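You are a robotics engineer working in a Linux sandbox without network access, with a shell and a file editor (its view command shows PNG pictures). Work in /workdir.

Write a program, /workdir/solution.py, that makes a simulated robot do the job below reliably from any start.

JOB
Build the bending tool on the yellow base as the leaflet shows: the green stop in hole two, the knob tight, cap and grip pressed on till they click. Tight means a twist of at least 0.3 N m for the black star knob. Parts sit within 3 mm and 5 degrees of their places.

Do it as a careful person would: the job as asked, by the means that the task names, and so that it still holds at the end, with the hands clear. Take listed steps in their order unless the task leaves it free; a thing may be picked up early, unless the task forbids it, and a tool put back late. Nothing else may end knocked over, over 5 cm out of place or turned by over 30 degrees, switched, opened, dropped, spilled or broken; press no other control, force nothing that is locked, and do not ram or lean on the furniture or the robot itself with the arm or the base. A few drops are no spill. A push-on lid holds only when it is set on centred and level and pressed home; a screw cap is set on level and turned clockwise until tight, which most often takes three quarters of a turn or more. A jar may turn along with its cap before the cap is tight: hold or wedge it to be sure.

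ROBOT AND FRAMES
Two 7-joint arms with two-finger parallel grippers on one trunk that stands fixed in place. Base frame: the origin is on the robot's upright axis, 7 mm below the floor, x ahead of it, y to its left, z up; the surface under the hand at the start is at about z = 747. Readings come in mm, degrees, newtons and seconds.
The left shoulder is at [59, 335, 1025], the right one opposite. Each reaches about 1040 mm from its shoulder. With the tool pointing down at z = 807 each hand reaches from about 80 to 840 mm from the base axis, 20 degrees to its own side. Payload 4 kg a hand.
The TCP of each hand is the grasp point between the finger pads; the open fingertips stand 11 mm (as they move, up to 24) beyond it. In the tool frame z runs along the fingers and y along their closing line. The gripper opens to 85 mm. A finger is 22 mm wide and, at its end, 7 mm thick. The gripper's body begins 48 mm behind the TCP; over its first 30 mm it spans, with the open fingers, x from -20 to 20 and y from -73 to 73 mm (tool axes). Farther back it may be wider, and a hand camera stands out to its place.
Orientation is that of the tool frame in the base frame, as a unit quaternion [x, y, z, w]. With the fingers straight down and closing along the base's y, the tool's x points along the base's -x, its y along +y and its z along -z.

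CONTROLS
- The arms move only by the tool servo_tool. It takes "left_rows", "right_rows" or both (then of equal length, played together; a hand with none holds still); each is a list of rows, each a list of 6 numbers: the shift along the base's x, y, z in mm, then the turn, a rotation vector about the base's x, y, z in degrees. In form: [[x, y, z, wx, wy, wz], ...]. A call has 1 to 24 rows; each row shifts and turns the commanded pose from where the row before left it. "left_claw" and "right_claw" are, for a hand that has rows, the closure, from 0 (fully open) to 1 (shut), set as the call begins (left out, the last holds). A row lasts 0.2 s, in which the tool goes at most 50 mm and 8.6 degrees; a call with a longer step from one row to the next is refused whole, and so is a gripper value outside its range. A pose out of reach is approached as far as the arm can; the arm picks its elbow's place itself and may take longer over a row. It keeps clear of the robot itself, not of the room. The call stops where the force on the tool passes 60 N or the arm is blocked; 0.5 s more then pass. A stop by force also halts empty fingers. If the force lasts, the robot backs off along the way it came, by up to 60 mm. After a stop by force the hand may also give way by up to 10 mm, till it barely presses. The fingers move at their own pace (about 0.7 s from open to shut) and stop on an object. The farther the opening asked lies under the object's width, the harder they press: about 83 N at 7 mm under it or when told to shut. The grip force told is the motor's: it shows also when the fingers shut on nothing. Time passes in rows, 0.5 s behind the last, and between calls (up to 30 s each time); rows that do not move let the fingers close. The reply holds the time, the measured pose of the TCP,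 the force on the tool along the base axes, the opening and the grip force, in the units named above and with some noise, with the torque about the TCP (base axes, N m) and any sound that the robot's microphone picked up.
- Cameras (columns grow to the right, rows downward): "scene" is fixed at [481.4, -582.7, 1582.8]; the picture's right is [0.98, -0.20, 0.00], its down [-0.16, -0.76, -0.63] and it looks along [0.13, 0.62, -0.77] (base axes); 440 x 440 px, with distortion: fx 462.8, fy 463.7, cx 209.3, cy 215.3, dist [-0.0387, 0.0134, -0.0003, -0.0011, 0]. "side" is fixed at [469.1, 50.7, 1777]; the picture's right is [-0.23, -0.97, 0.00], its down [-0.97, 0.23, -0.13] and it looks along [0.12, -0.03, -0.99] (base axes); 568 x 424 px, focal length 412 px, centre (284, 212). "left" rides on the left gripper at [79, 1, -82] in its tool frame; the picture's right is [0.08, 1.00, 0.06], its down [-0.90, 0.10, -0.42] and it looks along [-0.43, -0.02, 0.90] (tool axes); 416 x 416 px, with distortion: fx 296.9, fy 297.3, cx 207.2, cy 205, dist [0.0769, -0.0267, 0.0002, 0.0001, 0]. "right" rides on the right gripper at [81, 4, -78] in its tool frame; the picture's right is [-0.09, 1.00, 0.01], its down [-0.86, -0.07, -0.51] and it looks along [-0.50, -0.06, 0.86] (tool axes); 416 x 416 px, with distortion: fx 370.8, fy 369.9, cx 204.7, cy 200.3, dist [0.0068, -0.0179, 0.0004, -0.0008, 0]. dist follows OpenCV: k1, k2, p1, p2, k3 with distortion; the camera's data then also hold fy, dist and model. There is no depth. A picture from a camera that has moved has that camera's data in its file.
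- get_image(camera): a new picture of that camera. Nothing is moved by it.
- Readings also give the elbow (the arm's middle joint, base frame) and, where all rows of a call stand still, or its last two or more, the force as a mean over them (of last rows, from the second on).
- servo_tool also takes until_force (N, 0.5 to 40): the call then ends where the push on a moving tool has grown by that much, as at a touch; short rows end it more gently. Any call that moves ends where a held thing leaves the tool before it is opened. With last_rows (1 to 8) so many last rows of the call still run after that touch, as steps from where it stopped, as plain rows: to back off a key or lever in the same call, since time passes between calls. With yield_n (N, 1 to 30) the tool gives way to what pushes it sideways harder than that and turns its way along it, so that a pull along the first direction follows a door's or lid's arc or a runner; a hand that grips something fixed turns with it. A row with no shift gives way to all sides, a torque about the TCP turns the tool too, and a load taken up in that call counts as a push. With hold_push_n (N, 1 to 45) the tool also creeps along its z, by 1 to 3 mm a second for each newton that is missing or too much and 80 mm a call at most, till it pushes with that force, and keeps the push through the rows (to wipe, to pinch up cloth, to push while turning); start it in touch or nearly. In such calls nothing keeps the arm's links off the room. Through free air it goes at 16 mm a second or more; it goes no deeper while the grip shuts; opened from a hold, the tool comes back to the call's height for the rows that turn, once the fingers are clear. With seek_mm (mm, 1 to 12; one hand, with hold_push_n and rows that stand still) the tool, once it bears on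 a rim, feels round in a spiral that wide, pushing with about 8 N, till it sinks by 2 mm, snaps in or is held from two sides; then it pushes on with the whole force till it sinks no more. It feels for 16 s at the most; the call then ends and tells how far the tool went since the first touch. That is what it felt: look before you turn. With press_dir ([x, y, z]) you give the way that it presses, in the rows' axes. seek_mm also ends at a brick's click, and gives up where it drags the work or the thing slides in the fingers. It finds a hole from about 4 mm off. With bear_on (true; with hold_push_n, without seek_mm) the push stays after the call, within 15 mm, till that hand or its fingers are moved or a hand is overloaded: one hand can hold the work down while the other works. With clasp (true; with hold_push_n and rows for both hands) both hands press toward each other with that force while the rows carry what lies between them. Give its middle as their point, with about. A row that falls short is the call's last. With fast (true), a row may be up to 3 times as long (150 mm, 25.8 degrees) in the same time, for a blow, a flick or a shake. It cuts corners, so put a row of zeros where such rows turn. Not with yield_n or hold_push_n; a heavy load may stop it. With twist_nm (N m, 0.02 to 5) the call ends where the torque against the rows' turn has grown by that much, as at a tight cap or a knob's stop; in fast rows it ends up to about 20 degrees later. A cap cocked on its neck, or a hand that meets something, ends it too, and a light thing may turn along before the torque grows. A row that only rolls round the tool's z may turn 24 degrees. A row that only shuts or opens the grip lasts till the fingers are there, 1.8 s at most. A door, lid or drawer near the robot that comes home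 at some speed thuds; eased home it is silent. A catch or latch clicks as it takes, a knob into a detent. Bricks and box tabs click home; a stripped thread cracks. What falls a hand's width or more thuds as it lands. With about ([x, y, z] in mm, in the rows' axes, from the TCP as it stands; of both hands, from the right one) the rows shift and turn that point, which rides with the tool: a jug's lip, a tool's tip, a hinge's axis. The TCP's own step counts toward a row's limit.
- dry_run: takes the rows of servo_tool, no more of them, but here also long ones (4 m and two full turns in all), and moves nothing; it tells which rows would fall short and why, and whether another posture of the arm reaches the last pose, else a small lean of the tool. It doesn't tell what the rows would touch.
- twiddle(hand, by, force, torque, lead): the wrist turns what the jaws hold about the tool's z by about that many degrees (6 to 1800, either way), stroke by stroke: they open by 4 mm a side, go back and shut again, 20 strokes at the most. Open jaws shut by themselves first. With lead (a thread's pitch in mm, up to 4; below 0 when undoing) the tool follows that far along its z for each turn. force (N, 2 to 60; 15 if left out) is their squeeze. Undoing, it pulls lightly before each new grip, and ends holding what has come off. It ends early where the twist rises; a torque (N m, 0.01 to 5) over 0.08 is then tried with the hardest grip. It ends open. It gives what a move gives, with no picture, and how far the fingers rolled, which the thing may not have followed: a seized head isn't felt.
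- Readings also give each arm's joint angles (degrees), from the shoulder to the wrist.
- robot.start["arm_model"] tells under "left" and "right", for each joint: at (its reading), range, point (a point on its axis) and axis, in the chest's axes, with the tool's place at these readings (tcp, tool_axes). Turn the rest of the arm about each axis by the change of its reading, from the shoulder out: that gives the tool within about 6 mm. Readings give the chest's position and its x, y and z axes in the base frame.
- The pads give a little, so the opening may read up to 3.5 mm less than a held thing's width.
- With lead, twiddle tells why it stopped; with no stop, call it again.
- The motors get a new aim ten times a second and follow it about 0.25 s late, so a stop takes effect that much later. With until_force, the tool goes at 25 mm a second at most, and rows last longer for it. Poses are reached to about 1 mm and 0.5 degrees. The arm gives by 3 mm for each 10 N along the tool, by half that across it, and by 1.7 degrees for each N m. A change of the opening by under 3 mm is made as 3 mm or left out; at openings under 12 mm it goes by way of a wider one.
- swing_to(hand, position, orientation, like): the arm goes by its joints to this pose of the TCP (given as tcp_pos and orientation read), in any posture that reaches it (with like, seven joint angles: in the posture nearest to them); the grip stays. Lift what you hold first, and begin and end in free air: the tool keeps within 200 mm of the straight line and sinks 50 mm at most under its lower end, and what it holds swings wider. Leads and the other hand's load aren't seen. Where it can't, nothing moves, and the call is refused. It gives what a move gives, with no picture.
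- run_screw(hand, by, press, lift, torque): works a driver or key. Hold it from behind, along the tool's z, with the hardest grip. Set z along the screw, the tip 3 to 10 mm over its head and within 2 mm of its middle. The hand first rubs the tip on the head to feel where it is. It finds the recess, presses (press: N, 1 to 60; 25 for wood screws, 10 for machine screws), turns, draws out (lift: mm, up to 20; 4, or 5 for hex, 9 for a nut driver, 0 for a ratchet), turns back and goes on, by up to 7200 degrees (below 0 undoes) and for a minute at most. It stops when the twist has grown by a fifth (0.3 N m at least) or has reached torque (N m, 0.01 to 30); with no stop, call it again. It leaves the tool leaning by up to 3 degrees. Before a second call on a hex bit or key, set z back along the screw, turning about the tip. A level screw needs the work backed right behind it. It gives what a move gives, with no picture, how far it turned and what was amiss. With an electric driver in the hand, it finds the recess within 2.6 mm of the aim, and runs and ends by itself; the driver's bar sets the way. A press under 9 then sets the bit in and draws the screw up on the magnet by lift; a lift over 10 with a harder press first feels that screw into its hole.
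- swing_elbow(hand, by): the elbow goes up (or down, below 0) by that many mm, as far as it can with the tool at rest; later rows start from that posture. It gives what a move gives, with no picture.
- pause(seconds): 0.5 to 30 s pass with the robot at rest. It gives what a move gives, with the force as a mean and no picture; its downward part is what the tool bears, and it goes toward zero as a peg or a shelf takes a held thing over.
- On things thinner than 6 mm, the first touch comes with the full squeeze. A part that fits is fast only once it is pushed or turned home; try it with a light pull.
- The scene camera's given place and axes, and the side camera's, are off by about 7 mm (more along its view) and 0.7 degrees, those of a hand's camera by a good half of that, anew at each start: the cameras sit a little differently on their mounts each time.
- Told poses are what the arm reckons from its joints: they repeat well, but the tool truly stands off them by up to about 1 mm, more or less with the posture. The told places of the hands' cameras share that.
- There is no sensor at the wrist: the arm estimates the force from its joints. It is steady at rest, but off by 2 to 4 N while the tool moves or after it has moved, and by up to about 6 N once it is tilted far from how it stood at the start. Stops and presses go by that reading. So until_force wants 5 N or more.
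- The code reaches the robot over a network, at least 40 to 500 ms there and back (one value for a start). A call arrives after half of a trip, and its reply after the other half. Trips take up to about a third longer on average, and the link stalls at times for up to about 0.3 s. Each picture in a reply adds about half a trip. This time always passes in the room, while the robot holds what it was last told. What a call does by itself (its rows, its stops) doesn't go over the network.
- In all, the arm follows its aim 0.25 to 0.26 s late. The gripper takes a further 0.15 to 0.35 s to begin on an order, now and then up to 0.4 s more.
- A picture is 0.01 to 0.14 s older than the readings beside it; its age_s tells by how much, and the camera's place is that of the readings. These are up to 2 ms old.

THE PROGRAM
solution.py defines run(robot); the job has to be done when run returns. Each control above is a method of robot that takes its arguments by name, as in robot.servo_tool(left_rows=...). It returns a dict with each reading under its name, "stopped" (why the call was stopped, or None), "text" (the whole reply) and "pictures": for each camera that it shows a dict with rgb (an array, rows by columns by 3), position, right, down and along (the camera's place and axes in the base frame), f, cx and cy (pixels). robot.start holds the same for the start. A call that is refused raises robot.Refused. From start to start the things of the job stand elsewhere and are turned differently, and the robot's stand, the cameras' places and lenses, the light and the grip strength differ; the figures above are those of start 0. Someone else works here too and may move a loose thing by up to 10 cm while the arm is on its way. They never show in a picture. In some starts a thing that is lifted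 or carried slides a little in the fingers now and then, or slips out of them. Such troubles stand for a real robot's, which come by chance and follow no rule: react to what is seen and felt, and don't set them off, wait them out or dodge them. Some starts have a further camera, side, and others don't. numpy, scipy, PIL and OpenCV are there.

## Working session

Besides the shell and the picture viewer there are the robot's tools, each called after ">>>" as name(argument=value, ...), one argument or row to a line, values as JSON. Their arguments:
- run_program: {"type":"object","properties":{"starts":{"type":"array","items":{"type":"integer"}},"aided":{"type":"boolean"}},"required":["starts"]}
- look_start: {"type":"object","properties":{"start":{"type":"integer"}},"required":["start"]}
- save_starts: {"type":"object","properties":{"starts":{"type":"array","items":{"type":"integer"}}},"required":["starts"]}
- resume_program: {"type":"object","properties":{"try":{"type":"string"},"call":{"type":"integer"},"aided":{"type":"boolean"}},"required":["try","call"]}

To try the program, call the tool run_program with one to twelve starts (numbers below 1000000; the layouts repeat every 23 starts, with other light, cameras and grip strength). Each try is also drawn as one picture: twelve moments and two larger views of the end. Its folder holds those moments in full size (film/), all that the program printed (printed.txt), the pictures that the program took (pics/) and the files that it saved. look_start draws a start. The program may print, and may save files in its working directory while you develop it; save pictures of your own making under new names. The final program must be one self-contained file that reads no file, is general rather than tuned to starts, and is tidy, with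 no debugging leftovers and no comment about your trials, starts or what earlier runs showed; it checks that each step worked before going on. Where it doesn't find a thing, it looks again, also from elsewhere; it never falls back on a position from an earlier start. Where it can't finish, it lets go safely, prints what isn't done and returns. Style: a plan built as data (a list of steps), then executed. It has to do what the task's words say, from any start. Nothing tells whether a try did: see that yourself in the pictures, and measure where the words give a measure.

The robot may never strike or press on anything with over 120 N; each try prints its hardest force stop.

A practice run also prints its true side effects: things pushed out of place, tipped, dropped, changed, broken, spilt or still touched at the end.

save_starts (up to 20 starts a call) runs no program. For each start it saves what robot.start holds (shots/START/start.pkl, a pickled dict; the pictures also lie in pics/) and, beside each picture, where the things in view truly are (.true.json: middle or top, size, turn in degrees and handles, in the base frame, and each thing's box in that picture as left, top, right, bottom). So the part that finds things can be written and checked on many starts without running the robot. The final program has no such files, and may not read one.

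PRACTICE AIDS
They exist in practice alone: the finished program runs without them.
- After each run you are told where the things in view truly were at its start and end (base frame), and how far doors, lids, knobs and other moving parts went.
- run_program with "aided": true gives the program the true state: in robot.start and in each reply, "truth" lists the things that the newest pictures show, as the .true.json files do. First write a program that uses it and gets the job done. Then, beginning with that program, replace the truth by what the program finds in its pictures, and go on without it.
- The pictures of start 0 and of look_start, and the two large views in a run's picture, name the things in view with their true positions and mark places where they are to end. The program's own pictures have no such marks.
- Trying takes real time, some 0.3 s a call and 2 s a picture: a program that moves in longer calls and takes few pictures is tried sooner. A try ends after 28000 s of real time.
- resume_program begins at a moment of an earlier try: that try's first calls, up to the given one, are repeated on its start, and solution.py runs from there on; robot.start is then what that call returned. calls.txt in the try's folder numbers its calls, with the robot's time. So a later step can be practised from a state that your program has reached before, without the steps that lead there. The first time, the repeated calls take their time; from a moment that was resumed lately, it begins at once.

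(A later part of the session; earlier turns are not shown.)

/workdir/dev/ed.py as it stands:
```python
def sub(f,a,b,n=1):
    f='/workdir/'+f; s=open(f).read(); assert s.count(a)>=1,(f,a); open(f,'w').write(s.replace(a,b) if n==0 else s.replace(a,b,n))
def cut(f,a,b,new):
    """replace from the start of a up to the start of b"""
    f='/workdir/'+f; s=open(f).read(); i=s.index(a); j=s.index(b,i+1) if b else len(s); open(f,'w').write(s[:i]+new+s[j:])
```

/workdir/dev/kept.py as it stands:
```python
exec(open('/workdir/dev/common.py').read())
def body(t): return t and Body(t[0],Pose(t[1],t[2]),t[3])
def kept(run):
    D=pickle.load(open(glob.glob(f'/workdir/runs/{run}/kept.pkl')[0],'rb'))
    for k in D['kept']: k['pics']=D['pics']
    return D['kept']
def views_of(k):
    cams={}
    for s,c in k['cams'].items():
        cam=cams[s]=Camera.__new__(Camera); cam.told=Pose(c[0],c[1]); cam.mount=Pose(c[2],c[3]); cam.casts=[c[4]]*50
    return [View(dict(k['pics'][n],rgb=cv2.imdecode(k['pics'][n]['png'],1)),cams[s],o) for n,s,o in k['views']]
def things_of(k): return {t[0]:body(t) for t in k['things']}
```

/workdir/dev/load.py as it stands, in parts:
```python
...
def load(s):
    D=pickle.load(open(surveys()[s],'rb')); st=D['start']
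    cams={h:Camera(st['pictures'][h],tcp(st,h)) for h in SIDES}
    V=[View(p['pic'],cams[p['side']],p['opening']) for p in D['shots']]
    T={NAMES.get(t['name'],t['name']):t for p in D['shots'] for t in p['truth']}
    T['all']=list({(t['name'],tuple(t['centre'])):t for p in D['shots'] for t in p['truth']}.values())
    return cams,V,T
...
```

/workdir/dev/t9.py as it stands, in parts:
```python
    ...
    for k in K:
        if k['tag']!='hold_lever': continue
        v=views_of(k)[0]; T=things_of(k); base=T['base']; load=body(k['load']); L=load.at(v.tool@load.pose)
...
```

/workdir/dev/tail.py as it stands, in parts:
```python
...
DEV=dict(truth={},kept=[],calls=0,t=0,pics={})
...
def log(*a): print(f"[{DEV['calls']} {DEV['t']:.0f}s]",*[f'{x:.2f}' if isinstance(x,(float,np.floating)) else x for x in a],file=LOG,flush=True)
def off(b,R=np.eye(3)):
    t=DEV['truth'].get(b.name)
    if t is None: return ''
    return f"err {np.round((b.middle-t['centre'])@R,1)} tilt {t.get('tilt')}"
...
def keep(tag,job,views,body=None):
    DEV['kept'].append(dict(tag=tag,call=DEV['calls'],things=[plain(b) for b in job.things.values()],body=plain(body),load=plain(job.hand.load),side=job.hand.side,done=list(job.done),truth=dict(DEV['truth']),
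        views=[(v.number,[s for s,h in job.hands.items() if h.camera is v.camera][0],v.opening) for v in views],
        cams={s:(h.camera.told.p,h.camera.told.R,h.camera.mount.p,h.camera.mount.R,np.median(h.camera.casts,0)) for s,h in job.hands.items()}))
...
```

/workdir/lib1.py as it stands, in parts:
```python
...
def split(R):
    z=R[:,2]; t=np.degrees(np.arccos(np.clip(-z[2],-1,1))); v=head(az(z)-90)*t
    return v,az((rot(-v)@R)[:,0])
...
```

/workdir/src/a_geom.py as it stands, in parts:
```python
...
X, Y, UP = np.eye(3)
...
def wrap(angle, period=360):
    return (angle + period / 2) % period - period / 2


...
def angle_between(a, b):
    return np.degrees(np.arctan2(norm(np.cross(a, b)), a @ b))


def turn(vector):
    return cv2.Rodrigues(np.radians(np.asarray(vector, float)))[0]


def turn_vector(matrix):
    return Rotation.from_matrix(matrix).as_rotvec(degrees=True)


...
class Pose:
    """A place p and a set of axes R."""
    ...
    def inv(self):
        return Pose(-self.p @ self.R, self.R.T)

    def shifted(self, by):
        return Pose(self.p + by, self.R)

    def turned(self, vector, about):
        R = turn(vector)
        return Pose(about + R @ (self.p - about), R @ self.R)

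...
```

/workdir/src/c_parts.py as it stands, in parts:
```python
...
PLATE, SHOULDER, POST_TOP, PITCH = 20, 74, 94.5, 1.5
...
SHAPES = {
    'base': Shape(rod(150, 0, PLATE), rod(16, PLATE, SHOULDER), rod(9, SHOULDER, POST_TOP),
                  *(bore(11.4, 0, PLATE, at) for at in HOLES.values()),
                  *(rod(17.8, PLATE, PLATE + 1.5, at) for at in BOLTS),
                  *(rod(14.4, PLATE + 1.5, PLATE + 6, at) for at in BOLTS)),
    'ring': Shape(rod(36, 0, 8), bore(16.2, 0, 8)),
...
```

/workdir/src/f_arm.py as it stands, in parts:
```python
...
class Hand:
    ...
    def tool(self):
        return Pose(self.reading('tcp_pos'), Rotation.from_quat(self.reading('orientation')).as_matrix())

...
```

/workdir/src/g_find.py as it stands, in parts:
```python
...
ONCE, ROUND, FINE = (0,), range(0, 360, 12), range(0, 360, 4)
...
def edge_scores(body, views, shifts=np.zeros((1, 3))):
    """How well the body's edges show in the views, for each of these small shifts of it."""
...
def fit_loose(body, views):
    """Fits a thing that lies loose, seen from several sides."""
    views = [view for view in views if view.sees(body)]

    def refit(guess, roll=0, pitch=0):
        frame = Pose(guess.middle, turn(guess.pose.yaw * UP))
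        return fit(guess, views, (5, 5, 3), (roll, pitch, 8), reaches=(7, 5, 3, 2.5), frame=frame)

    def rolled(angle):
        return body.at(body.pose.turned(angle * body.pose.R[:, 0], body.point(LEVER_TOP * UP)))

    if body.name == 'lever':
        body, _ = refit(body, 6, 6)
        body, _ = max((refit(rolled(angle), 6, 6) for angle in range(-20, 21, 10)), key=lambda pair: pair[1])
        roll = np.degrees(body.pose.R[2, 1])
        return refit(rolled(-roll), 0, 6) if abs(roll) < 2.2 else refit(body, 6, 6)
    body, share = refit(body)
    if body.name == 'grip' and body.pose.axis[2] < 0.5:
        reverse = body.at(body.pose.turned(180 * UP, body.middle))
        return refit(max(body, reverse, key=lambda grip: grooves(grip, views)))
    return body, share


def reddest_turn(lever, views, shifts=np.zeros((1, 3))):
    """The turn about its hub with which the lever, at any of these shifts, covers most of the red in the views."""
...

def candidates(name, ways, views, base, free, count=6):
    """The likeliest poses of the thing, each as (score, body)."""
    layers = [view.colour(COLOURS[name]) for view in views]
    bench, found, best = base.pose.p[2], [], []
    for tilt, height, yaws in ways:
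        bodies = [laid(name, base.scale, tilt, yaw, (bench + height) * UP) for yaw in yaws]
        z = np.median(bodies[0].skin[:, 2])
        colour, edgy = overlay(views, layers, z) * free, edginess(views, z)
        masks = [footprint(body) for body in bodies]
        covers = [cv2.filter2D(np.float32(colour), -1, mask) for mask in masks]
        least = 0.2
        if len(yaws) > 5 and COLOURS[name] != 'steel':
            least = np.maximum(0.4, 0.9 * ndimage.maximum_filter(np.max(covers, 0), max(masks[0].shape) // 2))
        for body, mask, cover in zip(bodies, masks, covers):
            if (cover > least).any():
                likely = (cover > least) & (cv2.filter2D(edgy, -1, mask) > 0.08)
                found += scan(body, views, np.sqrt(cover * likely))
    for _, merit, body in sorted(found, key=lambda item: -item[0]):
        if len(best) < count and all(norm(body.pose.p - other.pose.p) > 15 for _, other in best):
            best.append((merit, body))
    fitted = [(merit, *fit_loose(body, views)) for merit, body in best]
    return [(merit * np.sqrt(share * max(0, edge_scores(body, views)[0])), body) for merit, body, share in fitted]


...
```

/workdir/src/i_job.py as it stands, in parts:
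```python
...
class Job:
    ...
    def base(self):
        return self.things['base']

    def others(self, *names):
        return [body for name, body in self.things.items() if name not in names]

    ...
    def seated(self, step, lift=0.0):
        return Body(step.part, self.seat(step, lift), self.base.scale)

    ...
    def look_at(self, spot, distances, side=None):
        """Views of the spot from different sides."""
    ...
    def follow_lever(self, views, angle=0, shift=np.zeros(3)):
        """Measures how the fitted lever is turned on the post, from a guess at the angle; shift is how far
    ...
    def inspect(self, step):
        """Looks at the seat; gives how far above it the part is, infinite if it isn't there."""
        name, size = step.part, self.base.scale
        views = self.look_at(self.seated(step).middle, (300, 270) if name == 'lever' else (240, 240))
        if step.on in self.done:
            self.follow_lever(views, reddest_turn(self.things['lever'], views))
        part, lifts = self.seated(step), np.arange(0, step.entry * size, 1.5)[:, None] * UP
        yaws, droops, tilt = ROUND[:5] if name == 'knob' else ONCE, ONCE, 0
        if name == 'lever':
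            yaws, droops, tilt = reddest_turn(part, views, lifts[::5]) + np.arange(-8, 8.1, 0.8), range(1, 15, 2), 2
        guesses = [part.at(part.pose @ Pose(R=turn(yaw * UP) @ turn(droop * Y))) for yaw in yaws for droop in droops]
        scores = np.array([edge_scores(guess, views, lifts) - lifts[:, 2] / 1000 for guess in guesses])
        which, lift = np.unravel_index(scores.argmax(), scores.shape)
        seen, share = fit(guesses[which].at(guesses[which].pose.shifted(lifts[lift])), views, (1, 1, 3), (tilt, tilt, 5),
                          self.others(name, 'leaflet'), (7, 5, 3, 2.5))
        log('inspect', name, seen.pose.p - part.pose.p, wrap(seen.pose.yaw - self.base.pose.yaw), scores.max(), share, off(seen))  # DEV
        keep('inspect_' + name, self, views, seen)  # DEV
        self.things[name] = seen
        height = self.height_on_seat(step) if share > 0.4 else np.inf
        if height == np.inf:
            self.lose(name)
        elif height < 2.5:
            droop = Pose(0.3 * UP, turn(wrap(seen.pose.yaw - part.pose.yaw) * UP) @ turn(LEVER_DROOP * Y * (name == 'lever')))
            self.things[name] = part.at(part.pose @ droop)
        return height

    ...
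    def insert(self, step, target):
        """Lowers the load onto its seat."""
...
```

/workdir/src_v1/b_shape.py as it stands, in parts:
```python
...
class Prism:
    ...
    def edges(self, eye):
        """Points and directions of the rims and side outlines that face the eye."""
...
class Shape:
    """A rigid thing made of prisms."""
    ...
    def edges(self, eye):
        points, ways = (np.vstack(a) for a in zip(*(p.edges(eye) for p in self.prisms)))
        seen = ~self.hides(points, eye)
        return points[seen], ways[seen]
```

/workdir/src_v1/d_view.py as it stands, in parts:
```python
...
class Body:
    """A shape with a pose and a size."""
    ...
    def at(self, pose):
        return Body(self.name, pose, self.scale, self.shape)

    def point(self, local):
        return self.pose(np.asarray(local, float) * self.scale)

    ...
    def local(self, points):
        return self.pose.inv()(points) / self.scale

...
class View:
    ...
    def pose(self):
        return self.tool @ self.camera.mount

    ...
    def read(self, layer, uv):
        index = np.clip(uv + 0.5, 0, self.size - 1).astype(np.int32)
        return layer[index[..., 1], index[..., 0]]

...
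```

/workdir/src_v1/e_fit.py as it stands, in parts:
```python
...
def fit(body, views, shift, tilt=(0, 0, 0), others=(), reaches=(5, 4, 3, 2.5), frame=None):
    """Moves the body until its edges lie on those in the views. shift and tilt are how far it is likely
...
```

```bash
cd /workdir && export OMP_NUM_THREADS=1 && cat dev/t8.py; python - <<'E'
import re,glob,numpy as np
H=[]
for f in glob.glob('/workdir/runs/033_*/log.txt'):
    seq=[]
    for l in open(f):
        if ' hover ' in l: seq.append([float(x) for x in re.findall(r'\[([^\]]*)\]',l)[1].split()])
        elif 'poke 0' in l and seq:
            if len(seq)==3: H.append(seq)
            seq=[]
H=np.array(H); print(H.shape,H.std(0).round(2),H.mean(0).round(2))
for a in range(3): print(np.corrcoef(H[:,:,a].T).round(2)[[0,1],[1,2]])
print(np.sort(np.abs(H[:,2,:2]).ravel()).round(2)[::8])
E
grep -h -E "poke [1-9]" runs/033_*/log.txt | head; grep -h "SLID" -B1 runs/033_*/log.txt | cut -c1-120
```

```text
exec(open('/workdir/dev/kept.py').read())
import os
ims=[]
for d in sorted(glob.glob('/workdir/runs/'+sys.argv[1])):
    run=os.path.basename(d)
    for k in kept(run):
        if k['tag']=='locate_lever':
            V=views_of(k); b=body(k['body']); t=k['truth']['lever']; t0=time.time()
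            n,sh=fit_loose(things_of(k)['lever'],V)
            print(run,k['call'],t['tilt'],f"old {angle_between(b.pose.axis,UP):.1f}",np.round(b.middle-t['centre'],1),f"new {angle_between(n.pose.axis,UP):.1f} roll {np.degrees(n.pose.R[2,1]):.1f}",np.round(n.middle-t['centre'],1),f'{sh:.2f} {time.time()-t0:.1f}s')
            if run[-2:] in('13','t6'): ims+=[draw(n,v,420,15) for v in V]
show(ims,3)
(74, 3, 3) [[0.5  0.4  0.39]
 [0.35 0.36 0.37]
 [0.42 0.35 0.35]] [[ 0.03 -0.   -0.21]
 [-0.03 -0.03 -0.13]
 [-0.1  -0.02 -0.07]]
[-0.01  0.02]
[0.25 0.17]
[-0.01 -0.18]
[0.   0.02 0.06 0.07 0.1  0.12 0.15 0.19 0.22 0.26 0.31 0.34 0.38 0.42
 0.46 0.52 0.59 0.66 0.83]
[350 600s]    poke 1 23.64 [ 0.15 -0.12 23.64] [-2.1 -0.1 -2. ]
[353 603s]    poke 2 23.74 [-0.25  0.78 23.74] [-0.6 -1.1 -2.2]
[356 607s]    poke 3 23.24 [-0.35  0.28 23.24] [-1.2 -0.9 -1.3]
[360 613s]    poke 4 0.14 [-0.45 -0.42  0.34] [ 2.1 -0.2  0.7]
[126 200s]    poke 1 44.65 [ 1.11  0.04 44.65] [ 0.5  2.  -0.3]
[130 208s]    poke 2 -3.05 [ 0.11  0.34 -3.05] [1.  2.5 0. ]
[519 956s]    poke 1 13.38 [ 1.62 -0.89 13.38] [ 1.1 -2.7  2. ]
[522 960s]    poke 2 11.98 [ 0.22  0.41 11.98] [ 0.1 -1.7  1.8]
[526 965s]    poke 3 0.08 [-0.48  0.61  0.08] [0.1 0.5 2.3]
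[859 1516s]    poke 1 15.19 [ 1.55 -0.3  41.38] [ 0.7  0.2 -0.4]
[846 1444s]    hold 1.91 -0.01 0.50 26.00 -2.50 err [-0.7 -0.5 -2.3] tilt 0
[846 1444s]    SLID
--
[848 1503s]    hold -4.33 0.00 0.38 26.50 -0.40 err [ 4.3 -0.6 -2.5] tilt 4
[848 1503s]    SLID
```

```bash
cd /workdir && export OMP_NUM_THREADS=1
cat > dev/t10.py <<'E'
exec(open('/workdir/dev/kept.py').read())
k=[k for k in kept('033_start22') if k['tag']=='locate_lever'][0]
V=views_of(k); b=things_of(k)['lever']; t=k['truth']['lever']
def d(n,sh): return f"roll {np.degrees(n.pose.R[2,1]):.1f} pitch {np.degrees(n.pose.R[2,0]):.1f} {np.round(n.middle-t['centre'],1)} {sh:.2f} {edge_scores(n,V)[0]:.2f}"
print(d(b,0))
def refit(guess, roll=0, pitch=0):
    return fit(guess, V, (5, 5, 3), (roll, pitch, 8), reaches=(7, 5, 3, 2.5), frame=Pose(guess.middle, turn(guess.pose.yaw * UP)))
b,sh=refit(b,6,6); print(d(b,sh))
for a in range(-30,31,5):
    g=b.at(b.pose.turned(a*b.pose.R[:,0],b.point(22*UP))); print(a,d(g,0),'->',d(*refit(g,6,6)))
print(len(b.edges(V[0].pose.p)[0]))
E
python dev/t10.py; cat src/b_shape.py | sed -n 1,75p
```

```text
roll 0.0 pitch 0.2 [-0.3  0.   0.1] 0.00 0.68
roll 1.1 pitch 0.4 [-0.9 -0.7  0.2] 0.50 0.74
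-30 roll -27.7 pitch 0.4 [ 3.3 -2.1 -0.9] 0.00 0.31 -> roll 1.1 pitch 0.8 [-0.8 -0.5  0.6] 0.51 0.75
-25 roll -23.2 pitch 0.4 [ 2.7 -1.8 -0.6] 0.00 0.37 -> roll 1.0 pitch 0.4 [-0.9 -0.7  0.2] 0.50 0.73
-20 roll -18.6 pitch 0.4 [ 2.  -1.6 -0.3] 0.00 0.45 -> roll 1.0 pitch 0.4 [-0.9 -0.7  0.3] 0.50 0.73
-15 roll -13.8 pitch 0.4 [ 1.3 -1.4 -0.1] 0.00 0.55 -> roll 1.0 pitch 0.4 [-0.9 -0.7  0.2] 0.50 0.74
-10 roll -8.9 pitch 0.4 [ 0.6 -1.2  0.1] 0.00 0.61 -> roll 1.0 pitch 0.4 [-0.9 -0.7  0.2] 0.50 0.74
-5 roll -3.9 pitch 0.4 [-0.2 -0.9  0.1] 0.00 0.64 -> roll 1.1 pitch 0.4 [-0.9 -0.7  0.2] 0.51 0.74
0 roll 1.1 pitch 0.4 [-0.9 -0.7  0.2] 0.00 0.74 -> roll 1.1 pitch 0.4 [-0.9 -0.7  0.2] 0.50 0.74
5 roll 6.1 pitch 0.4 [-1.7 -0.5  0.1] 0.00 0.65 -> roll 1.1 pitch 0.4 [-0.9 -0.7  0.2] 0.50 0.74
10 roll 11.0 pitch 0.4 [-2.4 -0.3 -0. ] 0.00 0.61 -> roll 1.4 pitch 0.2 [-0.9 -0.8 -0.1] 0.50 0.72
15 roll 15.9 pitch 0.4 [-3.1 -0.  -0.2] 0.00 0.58 -> roll 13.2 pitch -0.1 [-2.9 -0.3 -0.6] 0.50 0.66
20 roll 20.6 pitch 0.4 [-3.8  0.2 -0.4] 0.00 0.62 -> roll 16.7 pitch -0.3 [-3.6 -0.2 -0.4] 0.52 0.62
25 roll 25.2 pitch 0.4 [-4.5  0.4 -0.7] 0.00 0.59 -> roll 17.3 pitch -0.2 [-3.8 -0.1  0. ] 0.54 0.63
30 roll 29.6 pitch 0.4 [-5.1  0.6 -1.1] 0.00 0.50 -> roll 18.3 pitch -0.2 [-4.   0.   0.2] 0.54 0.62
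398


# ---------------------------------------------------------------- shapes

class Prism:
    """An outline (anticlockwise) drawn up from z0 to z1; a bore if hollow."""

    def __init__(self, outline, z0, z1, hollow=False, bevel=0.3):
        closed = np.vstack([outline, outline[:1]])
        run = np.r_[0, np.cumsum(norm(np.diff(closed, axis=0)))]
        at = np.linspace(0, run[-1], int(np.clip(run[-1] / 1.5, 24, 200)), endpoint=False)
        self.ring = np.stack([np.interp(at, run, c) for c in closed.T], 1)
        self.pitch = at[1]
        self.tangent = unit(np.roll(self.ring, -1, 0) - np.roll(self.ring, 1, 0))
        self.normal = self.tangent[:, ::-1] * [1, -1]
        self.z0, self.z1, self.hollow, self.bevel = z0, z1, hollow, bevel
        self.centre = self.ring.mean(0)
        inner = self.ring - self.centre - (bevel + 0.15) * self.normal
        self.radii = np.interp(np.arange(-180, 181), bearing(inner), norm(inner), period=360)

    def covers(self, xy):
        d = xy - self.centre
        return norm(d) < self.radii[np.rint(bearing(d)).astype(int) + 180]

    def edges(self, eye):
        """Points and directions of the rims and side outlines that face the eye."""
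        facing = np.sum((eye[:2] - self.ring) * self.normal, 1) > 0
        rim = self.ring + self.normal * (self.bevel if self.hollow else -self.bevel)
        points, ways = [], []
        for z, open_to_eye in ((self.z1 - self.bevel, eye[2] > self.z1), (self.z0 + self.bevel, eye[2] < self.z0)):
            seen = (facing & (not self.hollow)) | open_to_eye
            points.append(np.c_[rim[seen], np.full(seen.sum(), z)])
            ways.append(np.c_[self.tangent[seen], np.zeros(seen.sum())])
        if not self.hollow:
            heights = np.arange(self.z0 + 1.5, self.z1 - 1, max(self.pitch, 1.5))
            for i in np.flatnonzero(facing != np.roll(facing, 1)):
                points.append(np.c_[np.tile(self.ring[i], (len(heights), 1)), heights])
                ways.append(np.tile(UP, (len(heights), 1)))
        return np.vstack(points), np.vstack(ways)

    def hides(self, points, eye):
        ray = unit(eye - points)
        rise = np.where(np.abs(ray[:, 2]) < 1e-6, 1e-6, ray[:, 2])
        ends = (np.array([[self.z0 + self.bevel + 0.1], [self.z1 - self.bevel - 0.1]]) - points[:, 2]) / rise
        flat = np.maximum(norm(ray[:, :2]), 1e-6)
        nearest = np.sum((self.centre - points[:, :2]) * ray[:, :2], 1) / flat ** 2
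        first = np.maximum(np.maximum(ends.min(0), 0.2), nearest - self.radii.max() / flat)
        last = np.minimum(np.minimum(ends.max(0), norm(eye - points)), nearest + self.radii.max() / flat)
        hidden = last > first
        t = first[hidden, None] + (last - first)[hidden, None] * np.linspace(0, 1, 7)
        hidden[hidden] = self.covers(points[hidden, None, :2] + t[..., None] * ray[hidden, None, :2]).any(1)
        return hidden

    def skin(self, step):
        """Points all over the surface."""
        ring = self.ring[::max(1, int(step / self.pitch))]
        face = grid(self.centre, self.radii.max(), step)
        face = face[self.covers(face)]
        layers = [(ring, z) for z in np.linspace(self.z0, self.z1, int((self.z1 - self.z0) / step) + 2)]
        return np.vstack([np.c_[xy, np.full(len(xy), z)] for xy, z in layers + [(face, self.z0), (face, self.z1)]])


def grid(centre, half, step):
    line = np.arange(-int(half / step), int(half / step) + 1) * step
    return np.stack(np.meshgrid(line, line, indexing='ij'), -1).reshape(-1, 2) + centre[:2]


def circle(radius, at=(0, 0)):
    return heading(np.arange(0, 360, 3.))[:, :2] * np.reshape(radius, (-1, 1)) + at[:2]


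def rod(diameter, z0, z1, at=(0, 0), bevel=0.3):
    return Prism(circle(diameter / 2, at), z0, z1, bevel=bevel)
```

```bash
cd /workdir && export OMP_NUM_THREADS=1 && cat > dev/t10.py <<'E'
exec(open('/workdir/dev/kept.py').read())
import os
SP=Shape(SHAPES['lever'].prisms[2])
for d in sorted(glob.glob('/workdir/runs/03[23]_*')+glob.glob('/workdir/runs/025_start1[12]')):
    run=os.path.basename(d)
    if not os.path.exists(d+'/kept.pkl'): continue
    for k in kept(run):
        if k['tag']!='locate_lever': continue
        V=views_of(k); b=things_of(k)['lever']; t=k['truth']['lever']
        def refit(guess, roll=0, pitch=0):
            return fit(guess, V, (5, 5, 3), (roll, pitch, 8), reaches=(7, 5, 3, 2.5), frame=Pose(guess.middle, turn(guess.pose.yaw * UP)))
        b,sh=refit(b,6,6); out=[]
        for a in range(-20,21,10):
            n,sh=refit(b.at(b.pose.turned(a*b.pose.R[:,0],b.point(22*UP))),6,6); r=np.degrees(n.pose.R[2,1])
            if all(abs(r-o[0])>2 for o in out): out.append((r,sh,edge_scores(n,V)[0],edge_scores(Body('lever',n.pose,n.scale,SP),V)[0]))
        print(run[2:],k['call'],t['tilt'],np.round(np.array(t['size'])/b.scale,1)[:2],' | '.join('%.0f: %.2f %.2f %.2f'%o for o in out))
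E
python dev/t10.py
```

```text
5_start11 236 0 [209.4  43.8] 0: 0.73 0.80 0.64 | 13: 0.50 0.68 0.13
5_start11 271 5 [209.4  43.8] -1: 0.66 0.78 0.53 | 2: 0.62 0.73 0.29
5_start12 200 16 [209.4  43.6] 15: 0.73 0.81 0.58
5_start12 271 17 [209.4  43.6] 15: 0.72 0.78 0.57
2_start14 186 0 [208.8  44.1] 1: 0.72 0.79 0.59 | 17: 0.52 0.67 0.09
2_start14 221 5 [208.8  44.1] 0: 0.68 0.78 0.45
2_start4 186 0 [208.9  44.3] 1: 0.70 0.77 0.50 | 11: 0.63 0.69 0.10
2_start4 219 5 [208.9  44.3] 1: 0.76 0.80 0.53 | 10: 0.53 0.64 0.05
2_start5 195 0 [209.   44.3] 1: 0.66 0.77 0.52 | 7: 0.62 0.70 0.28 | 15: 0.57 0.65 0.12
2_start5 229 5 [209.   44.3] 1: 0.66 0.78 0.54
2_start6 195 1 [209.2  44.4] 1: 0.63 0.77 0.55 | 11: 0.54 0.68 0.10
2_start6 231 5 [209.2  44.4] 0: 0.69 0.78 0.56
2_start8 186 1 [208.3  44. ] 1: 0.68 0.75 0.47 | 14: 0.51 0.64 -0.04
2_start8 221 5 [208.3  44. ] 1: 0.65 0.75 0.43
3_start15 174 7 [209.1  43.5] 3: 0.68 0.77 0.51 | 8: 0.59 0.69 0.19
3_start16 188 2 [208.9  44.3] 2: 0.71 0.78 0.57 | 13: 0.48 0.65 0.04
3_start16 222 5 [208.9  44.3] 1: 0.72 0.76 0.61
3_start17 182 5 [208.6  43.9] 1: 0.76 0.75 0.51 | 16: 0.62 0.67 0.10
3_start18 236 0 [208.6  43.4] 1: 0.69 0.78 0.55 | 8: 0.52 0.67 0.29 | 15: 0.50 0.68 0.21
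3_start18 271 5 [208.6  43.4] 0: 0.75 0.78 0.51
3_start19 210 0 [209.7  44.1] 1: 0.70 0.81 0.65 | 15: 0.46 0.62 0.12
3_start19 245 5 [209.7  44.1] 0: 0.72 0.80 0.54
3_start20 161 0 [209.4  43.5] 1: 0.72 0.79 0.55 | 14: 0.55 0.68 0.17
3_start21 202 0 [209.1  43.9] 1: 0.60 0.80 0.68 | 12: 0.50 0.66 0.07
3_start21 237 5 [209.1  43.9] -0: 0.66 0.78 0.49
3_start22 166 0 [209.4  43.5] 1: 0.50 0.73 0.52 | 17: 0.52 0.62 0.23
3_start7 197 0 [209.   44.3] 1: 0.68 0.79 0.66 | 3: 0.65 0.75 0.51 | 10: 0.56 0.69 0.24
3_start7 233 5 [209.   44.3] -1: 0.71 0.76 0.49
```

```bash
cd /workdir && export OMP_NUM_THREADS=1 && python - <<'E'
import sys; sys.path.insert(0,'dev')
from ed import *
sub('src/g_find.py','''    if body.name == 'lever':
        body, _ = refit(body, 6, 6)
        body, _ = max((refit(rolled(angle), 6, 6) for angle in range(-20, 21, 10)), key=lambda pair: pair[1])
''','''    def merit(lever, share):
        return share + edge_scores(Body('spigot', lever.pose, lever.scale, Shape(lever.shape.prisms[2])), views)[0]

    if body.name == 'lever':
        body, _ = refit(body, 6, 6)
        body, _ = max((refit(rolled(angle), 6, 6) for angle in range(-20, 21, 10)), key=lambda pair: merit(*pair))
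''')
sub('src/g_find.py','''def candidates(name,''','''def fit_on_seat(part, entry, views, others):
    """Fits a part that is on its seat, or up to entry above it."""
    lifts, yaws, droops, tilt = np.arange(0, entry, 1.5)[:, None] * UP, ROUND[:5] if part.name == 'knob' else ONCE, ONCE, 0
    if part.name == 'lever':
        yaws, droops, tilt = reddest_turn(part, views, lifts[::5]) + np.arange(-8, 8.1, 0.8), range(1, 15, 2), 2
    guesses = [part.at(part.pose @ Pose(R=turn(yaw * UP) @ turn(droop * Y))) for yaw in yaws for droop in droops]
    scores = np.array([edge_scores(guess, views, lifts) - lifts[:, 2] / 1000 for guess in guesses])
    which, lift = np.unravel_index(scores.argmax(), scores.shape)
    return fit(guesses[which].at(guesses[which].pose.shifted(lifts[lift])), views, (1, 1, 3), (tilt, tilt, 5), others, (7, 5, 3, 2.5))


def fit_hanging(base, views):
    """Fits the lever as it hangs aslant from the thread of the post."""
    def turned_to_red(lever):
        return lever.at(lever.pose.turned(reddest_turn(lever, views) * UP, lever.pose.p))

    guesses = [Body('lever', Pose(base.point((SHOULDER + droop / 5) * UP), turn(droop * Y)), base.scale) for droop in range(17, 38, 4)]
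    return max((fit_loose(turned_to_red(guess), views) for guess in guesses), key=lambda pair: pair[1])


def candidates(name,''')
cut('src/i_job.py','''        name, size = step.part, self.base.scale
        views = self.look_at(self.seated(step).middle, (300''','''        keep('inspect_' ''','''        name = step.part
        views = self.look_at(self.seated(step).middle, (330, 300, 270) if name == 'lever' else (240, 240))
        if step.on in self.done:
            self.follow_lever(views, reddest_turn(self.things['lever'], views))
        part = self.seated(step)
        seen, share = fit_on_seat(part, step.entry * part.scale, views, self.others(name, 'leaflet'))
        if name == 'lever' and share < 0.55:
            seen, share = max((seen, share), fit_hanging(self.base, views), key=lambda pair: pair[1])
        log('inspect', name, seen.pose.p - part.pose.p, wrap(seen.pose.yaw - self.base.pose.yaw), angle_between(seen.pose.axis, UP), share, off(seen))  # DEV
''')
E
./build.sh dev/tail.py; cat dev/common.py | head -12
cat > dev/t10.py <<'E'
exec(open('/workdir/dev/kept.py').read())
ims=[]
for run in ('033_start17','033_start22'):
    for k in kept(run):
        if k['tag']!='inspect_lever': continue
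        V=views_of(k); B=things_of(k)['base']; t=k['truth']['lever']; t0=time.time()
        n,sh=fit_hanging(B,V)
        print(run,k['call'],t['tilt'],f"tilt {angle_between(n.pose.axis,UP):.1f} roll {np.degrees(n.pose.R[2,1]):.1f}",np.round(B.local(n.pose.p),1),np.round(n.middle-t['centre'],1),f'{sh:.2f} {time.time()-t0:.1f}s')
def tipping(held,view):
    pads=Pose(held.point([71,0,20]),held.pose.R)
    def tipped(a): return held.at(held.pose.turned(a*pads.R[:,1],pads.p))
    best=max((tipped(a) for a in np.arange(-6,8.1,0.5)),key=lambda b:edge_scores(b,[view])[0])
    out=[]
    for sp in ((0.2,0.2,0.2),(0.5,0.3,2)):
        seen,sh=fit(best,[view],sp,(0,3,0.3),reaches=(4,3,2.5),frame=pads)
        out+=[turn_vector(held.pose.R.T@seen.pose.R)[1],*pads.inv()(seen.point([71,0,20]))[[0,2]]]
    return np.round(out,1)
import os
for d in sorted(glob.glob('/workdir/runs/03[23]_*')):
    run=os.path.basename(d)
    if not os.path.exists(d+'/kept.pkl'): continue
    o=[]
    for k in kept(run):
        if k['tag']!='hold_lever': continue
        v=views_of(k)[0]; load=body(k['load']); L=load.at(v.tool@load.pose)
        if v.opening>20: o.append(str(tipping(L,v)))
    print(run,*o[:4])
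E
python dev/t10.py
```

```text
import glob,pickle,sys,time
for f in sorted(glob.glob('/workdir/src/*.py')): exec(compile(open(f).read(),f,'exec'))
np.set_printoptions(precision=2,suppress=True,linewidth=200)
NAMES={'bar stop':'stop','thrust ring':'ring','bending lever':'lever','forming die':'die','thick washer':'washer','roller pin':'pin','steel roller':'roller','black star knob':'knob','pin cap':'cap','lever grip':'grip'}
def tcp(st,h): return Pose(st[h+'_tcp_pos'],Rotation.from_quat(st[h+'_orientation']).as_matrix())
def draw(bodies,v,size=330,pad=8,gamma=.7):
    if not isinstance(bodies,list): bodies=[bodies]
    uvs=[v.project(b.edges(v.pose.p)[0]) for b in bodies]
    if pad is None: c=v.size/2; k=size/v.size[0]
    else: uv=np.clip(np.vstack(uvs),0,416); c=(uv.max(0)+uv.min(0))/2; k=size/(np.ptp(uv,axis=0).max()+2*pad)
    M=np.array([[k,0,size/2-k*c[0]],[0,k,size/2-k*c[1]]]); im=cv2.warpAffine((255*(v.rgb/255.)**gamma).astype(np.uint8),M,(size,size),flags=cv2.INTER_CUBIC)
    for uv,col in zip(uvs,itertools.cycle([(255,0,255),(0,255,255),(0,255,0)])):
033_start17 226 30 tilt 30.0 roll 3.8 [-0.6  2.9 80.4] [0.5 0.2 0.5] 0.68 0.9s
033_start17 365 30 tilt 30.0 roll 3.7 [-0.5  2.7 80.4] [0.4 0.1 0.6] 0.69 0.9s
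033_start17 490 30 tilt 29.9 roll 3.7 [-0.7  2.4 80.5] [0.1 0.2 0.7] 0.68 0.9s
033_start17 615 30 tilt 30.0 roll 3.7 [-0.6  2.7 80.9] [0.4 0.2 1. ] 0.68 1.0s
033_start17 740 30 tilt 29.9 roll 3.8 [-0.6  2.5 80.4] [0.2 0.2 0.6] 0.69 1.0s
033_start22 205 33 tilt 32.2 roll -12.3 [-2.4 -1.1 81.2] [ 0.1 -0.2  1.2] 0.70 1.0s
033_start22 216 33 tilt 32.4 roll -12.5 [-2.4 -1.  81.3] [ 0.2 -0.1  1.1] 0.69 1.0s
033_start22 355 33 tilt 32.4 roll -12.5 [-2.5 -1.1 81.5] [ 0.1 -0.   1.3] 0.70 1.1s
033_start22 480 33 tilt 32.5 roll -12.5 [-2.5 -1.1 81.6] [ 0.1 -0.   1.3] 0.70 1.0s
033_start22 605 33 tilt 32.4 roll -12.5 [-2.5 -1.  81.3] [0.2 0.  1.1] 0.70 1.1s
033_start22 731 33 tilt 32.4 roll -12.5 [-2.5 -1.2 81.5] [0.1 0.1 1.2] 0.69 1.1s
032_start14 [ 1.7 -0.2  0.4  0.6 -0.3  1.7] [ 1.7 -0.3  0.4  0.5 -0.5  1.7] [ 1.7 -0.4  0.5  0.6 -0.6  1.7] [ 0.8 -0.   0.2  0.6 -0.1  0.6]
032_start4 [-0.  -0.3  0.8 -0.  -0.5  1.1] [-0.1 -0.3  0.7 -0.  -0.5  1.1] [-0.1 -0.3  0.7 -0.  -0.5  1.1]
032_start5 [1.7 0.2 0.3 0.4 0.  1.9] [1.6 0.2 0.3 0.4 0.  2. ] [1.9 0.1 0.3 0.4 0.  2. ] [ 1.3  0.   0.3  0.3 -0.4  1.7]
032_start6 [0.8 0.2 0.3 0.6 0.1 0.8] [ 0.8  0.1  0.4  0.6 -0.2  1.2] [ 0.8  0.   0.4  0.5 -0.2  1.2] [ 0.2  0.   0.3 -0.1  0.   0.8]
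032_start8 [0.5 0.1 0.3 0.4 0.1 0.5] [0.3 0.1 0.2 0.2 0.1 0.5] [0.3 0.  0.2 0.2 0.1 0.5]
033_start15 [-0.2 -0.4  0.8 -0.1 -0.6  1.1] [-0.2 -0.4  0.8 -0.2 -0.6  1.1] [-0.2 -0.4  0.8 -0.2 -0.6  1.1] [-0.2 -0.4  0.8 -0.2 -0.6  1.2]
033_start16 [ 1.2 -0.1  0.1  0.5 -0.1  0.8] [ 1.2 -0.1  0.1  0.4 -0.1  0.9] [ 1.2 -0.1  0.1  0.4 -0.1  0.9] [ 1.2 -0.1  0.1  0.3 -0.1  0.9]
033_start17 [0.5 0.2 0.1 0.4 0.2 0.4] [0.4 0.  0.2 0.1 0.  0.5] [0.4 0.1 0.2 0.1 0.1 0.5] [0.3 0.  0.2 0.1 0.  0.5]
033_start18 [ 0.8 -0.1  0.4  0.3 -0.2  1.2] [ 0.7 -0.   0.5  0.2 -0.1  1.3] [ 0.7 -0.1  0.5  0.2 -0.2  1.3] [ 0.7 -0.1  0.5  0.2 -0.2  1.3]
033_start19 [ 0.6 -0.2  0.7  0.3 -0.4  1.6] [ 0.6 -0.2  0.7  0.3 -0.5  1.7] [ 0.5 -0.2  0.7  0.3 -0.5  1.7] [ 0.6 -0.2  0.7  0.3 -0.5  1.7]
033_start20 [ 0.3  0.2  0.2 -0.8  0.4  2.3] [ 0.4  0.3  0.2 -0.7  0.6  2.3] [ 0.3  0.3  0.2 -0.9  0.5  2.3] [ 0.2  0.2  0.2 -1.   0.4  2.3]
033_start21 [ 0.4  0.1  0.4  0.2 -0.1  0.9] [0.4 0.1 0.4 0.1 0.1 0.8] [ 0.4 -0.   0.4  0.1 -0.6  1.1] [ 0.4 -0.1  0.4  0.2 -0.6  1.1]
033_start22 [-0.2 -0.   0.1 -0.2 -0.1  0.1] [-0.1 -0.1  0.  -0.2 -0.1  0. ] [-0.1 -0.1  0.  -0.2 -0.2  0.1] [-0.1 -0.1  0.  -0.3 -0.1  0.2]
033_start7 [ 1.   0.   0.3  0.7 -0.   0.8] [ 0.9 -0.1  0.4  0.6 -0.2  0.8] [ 0.9 -0.1  0.4  0.6 -0.4  0.9] [ 0.9 -0.   0.3  0.6 -0.3  0.9]
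```

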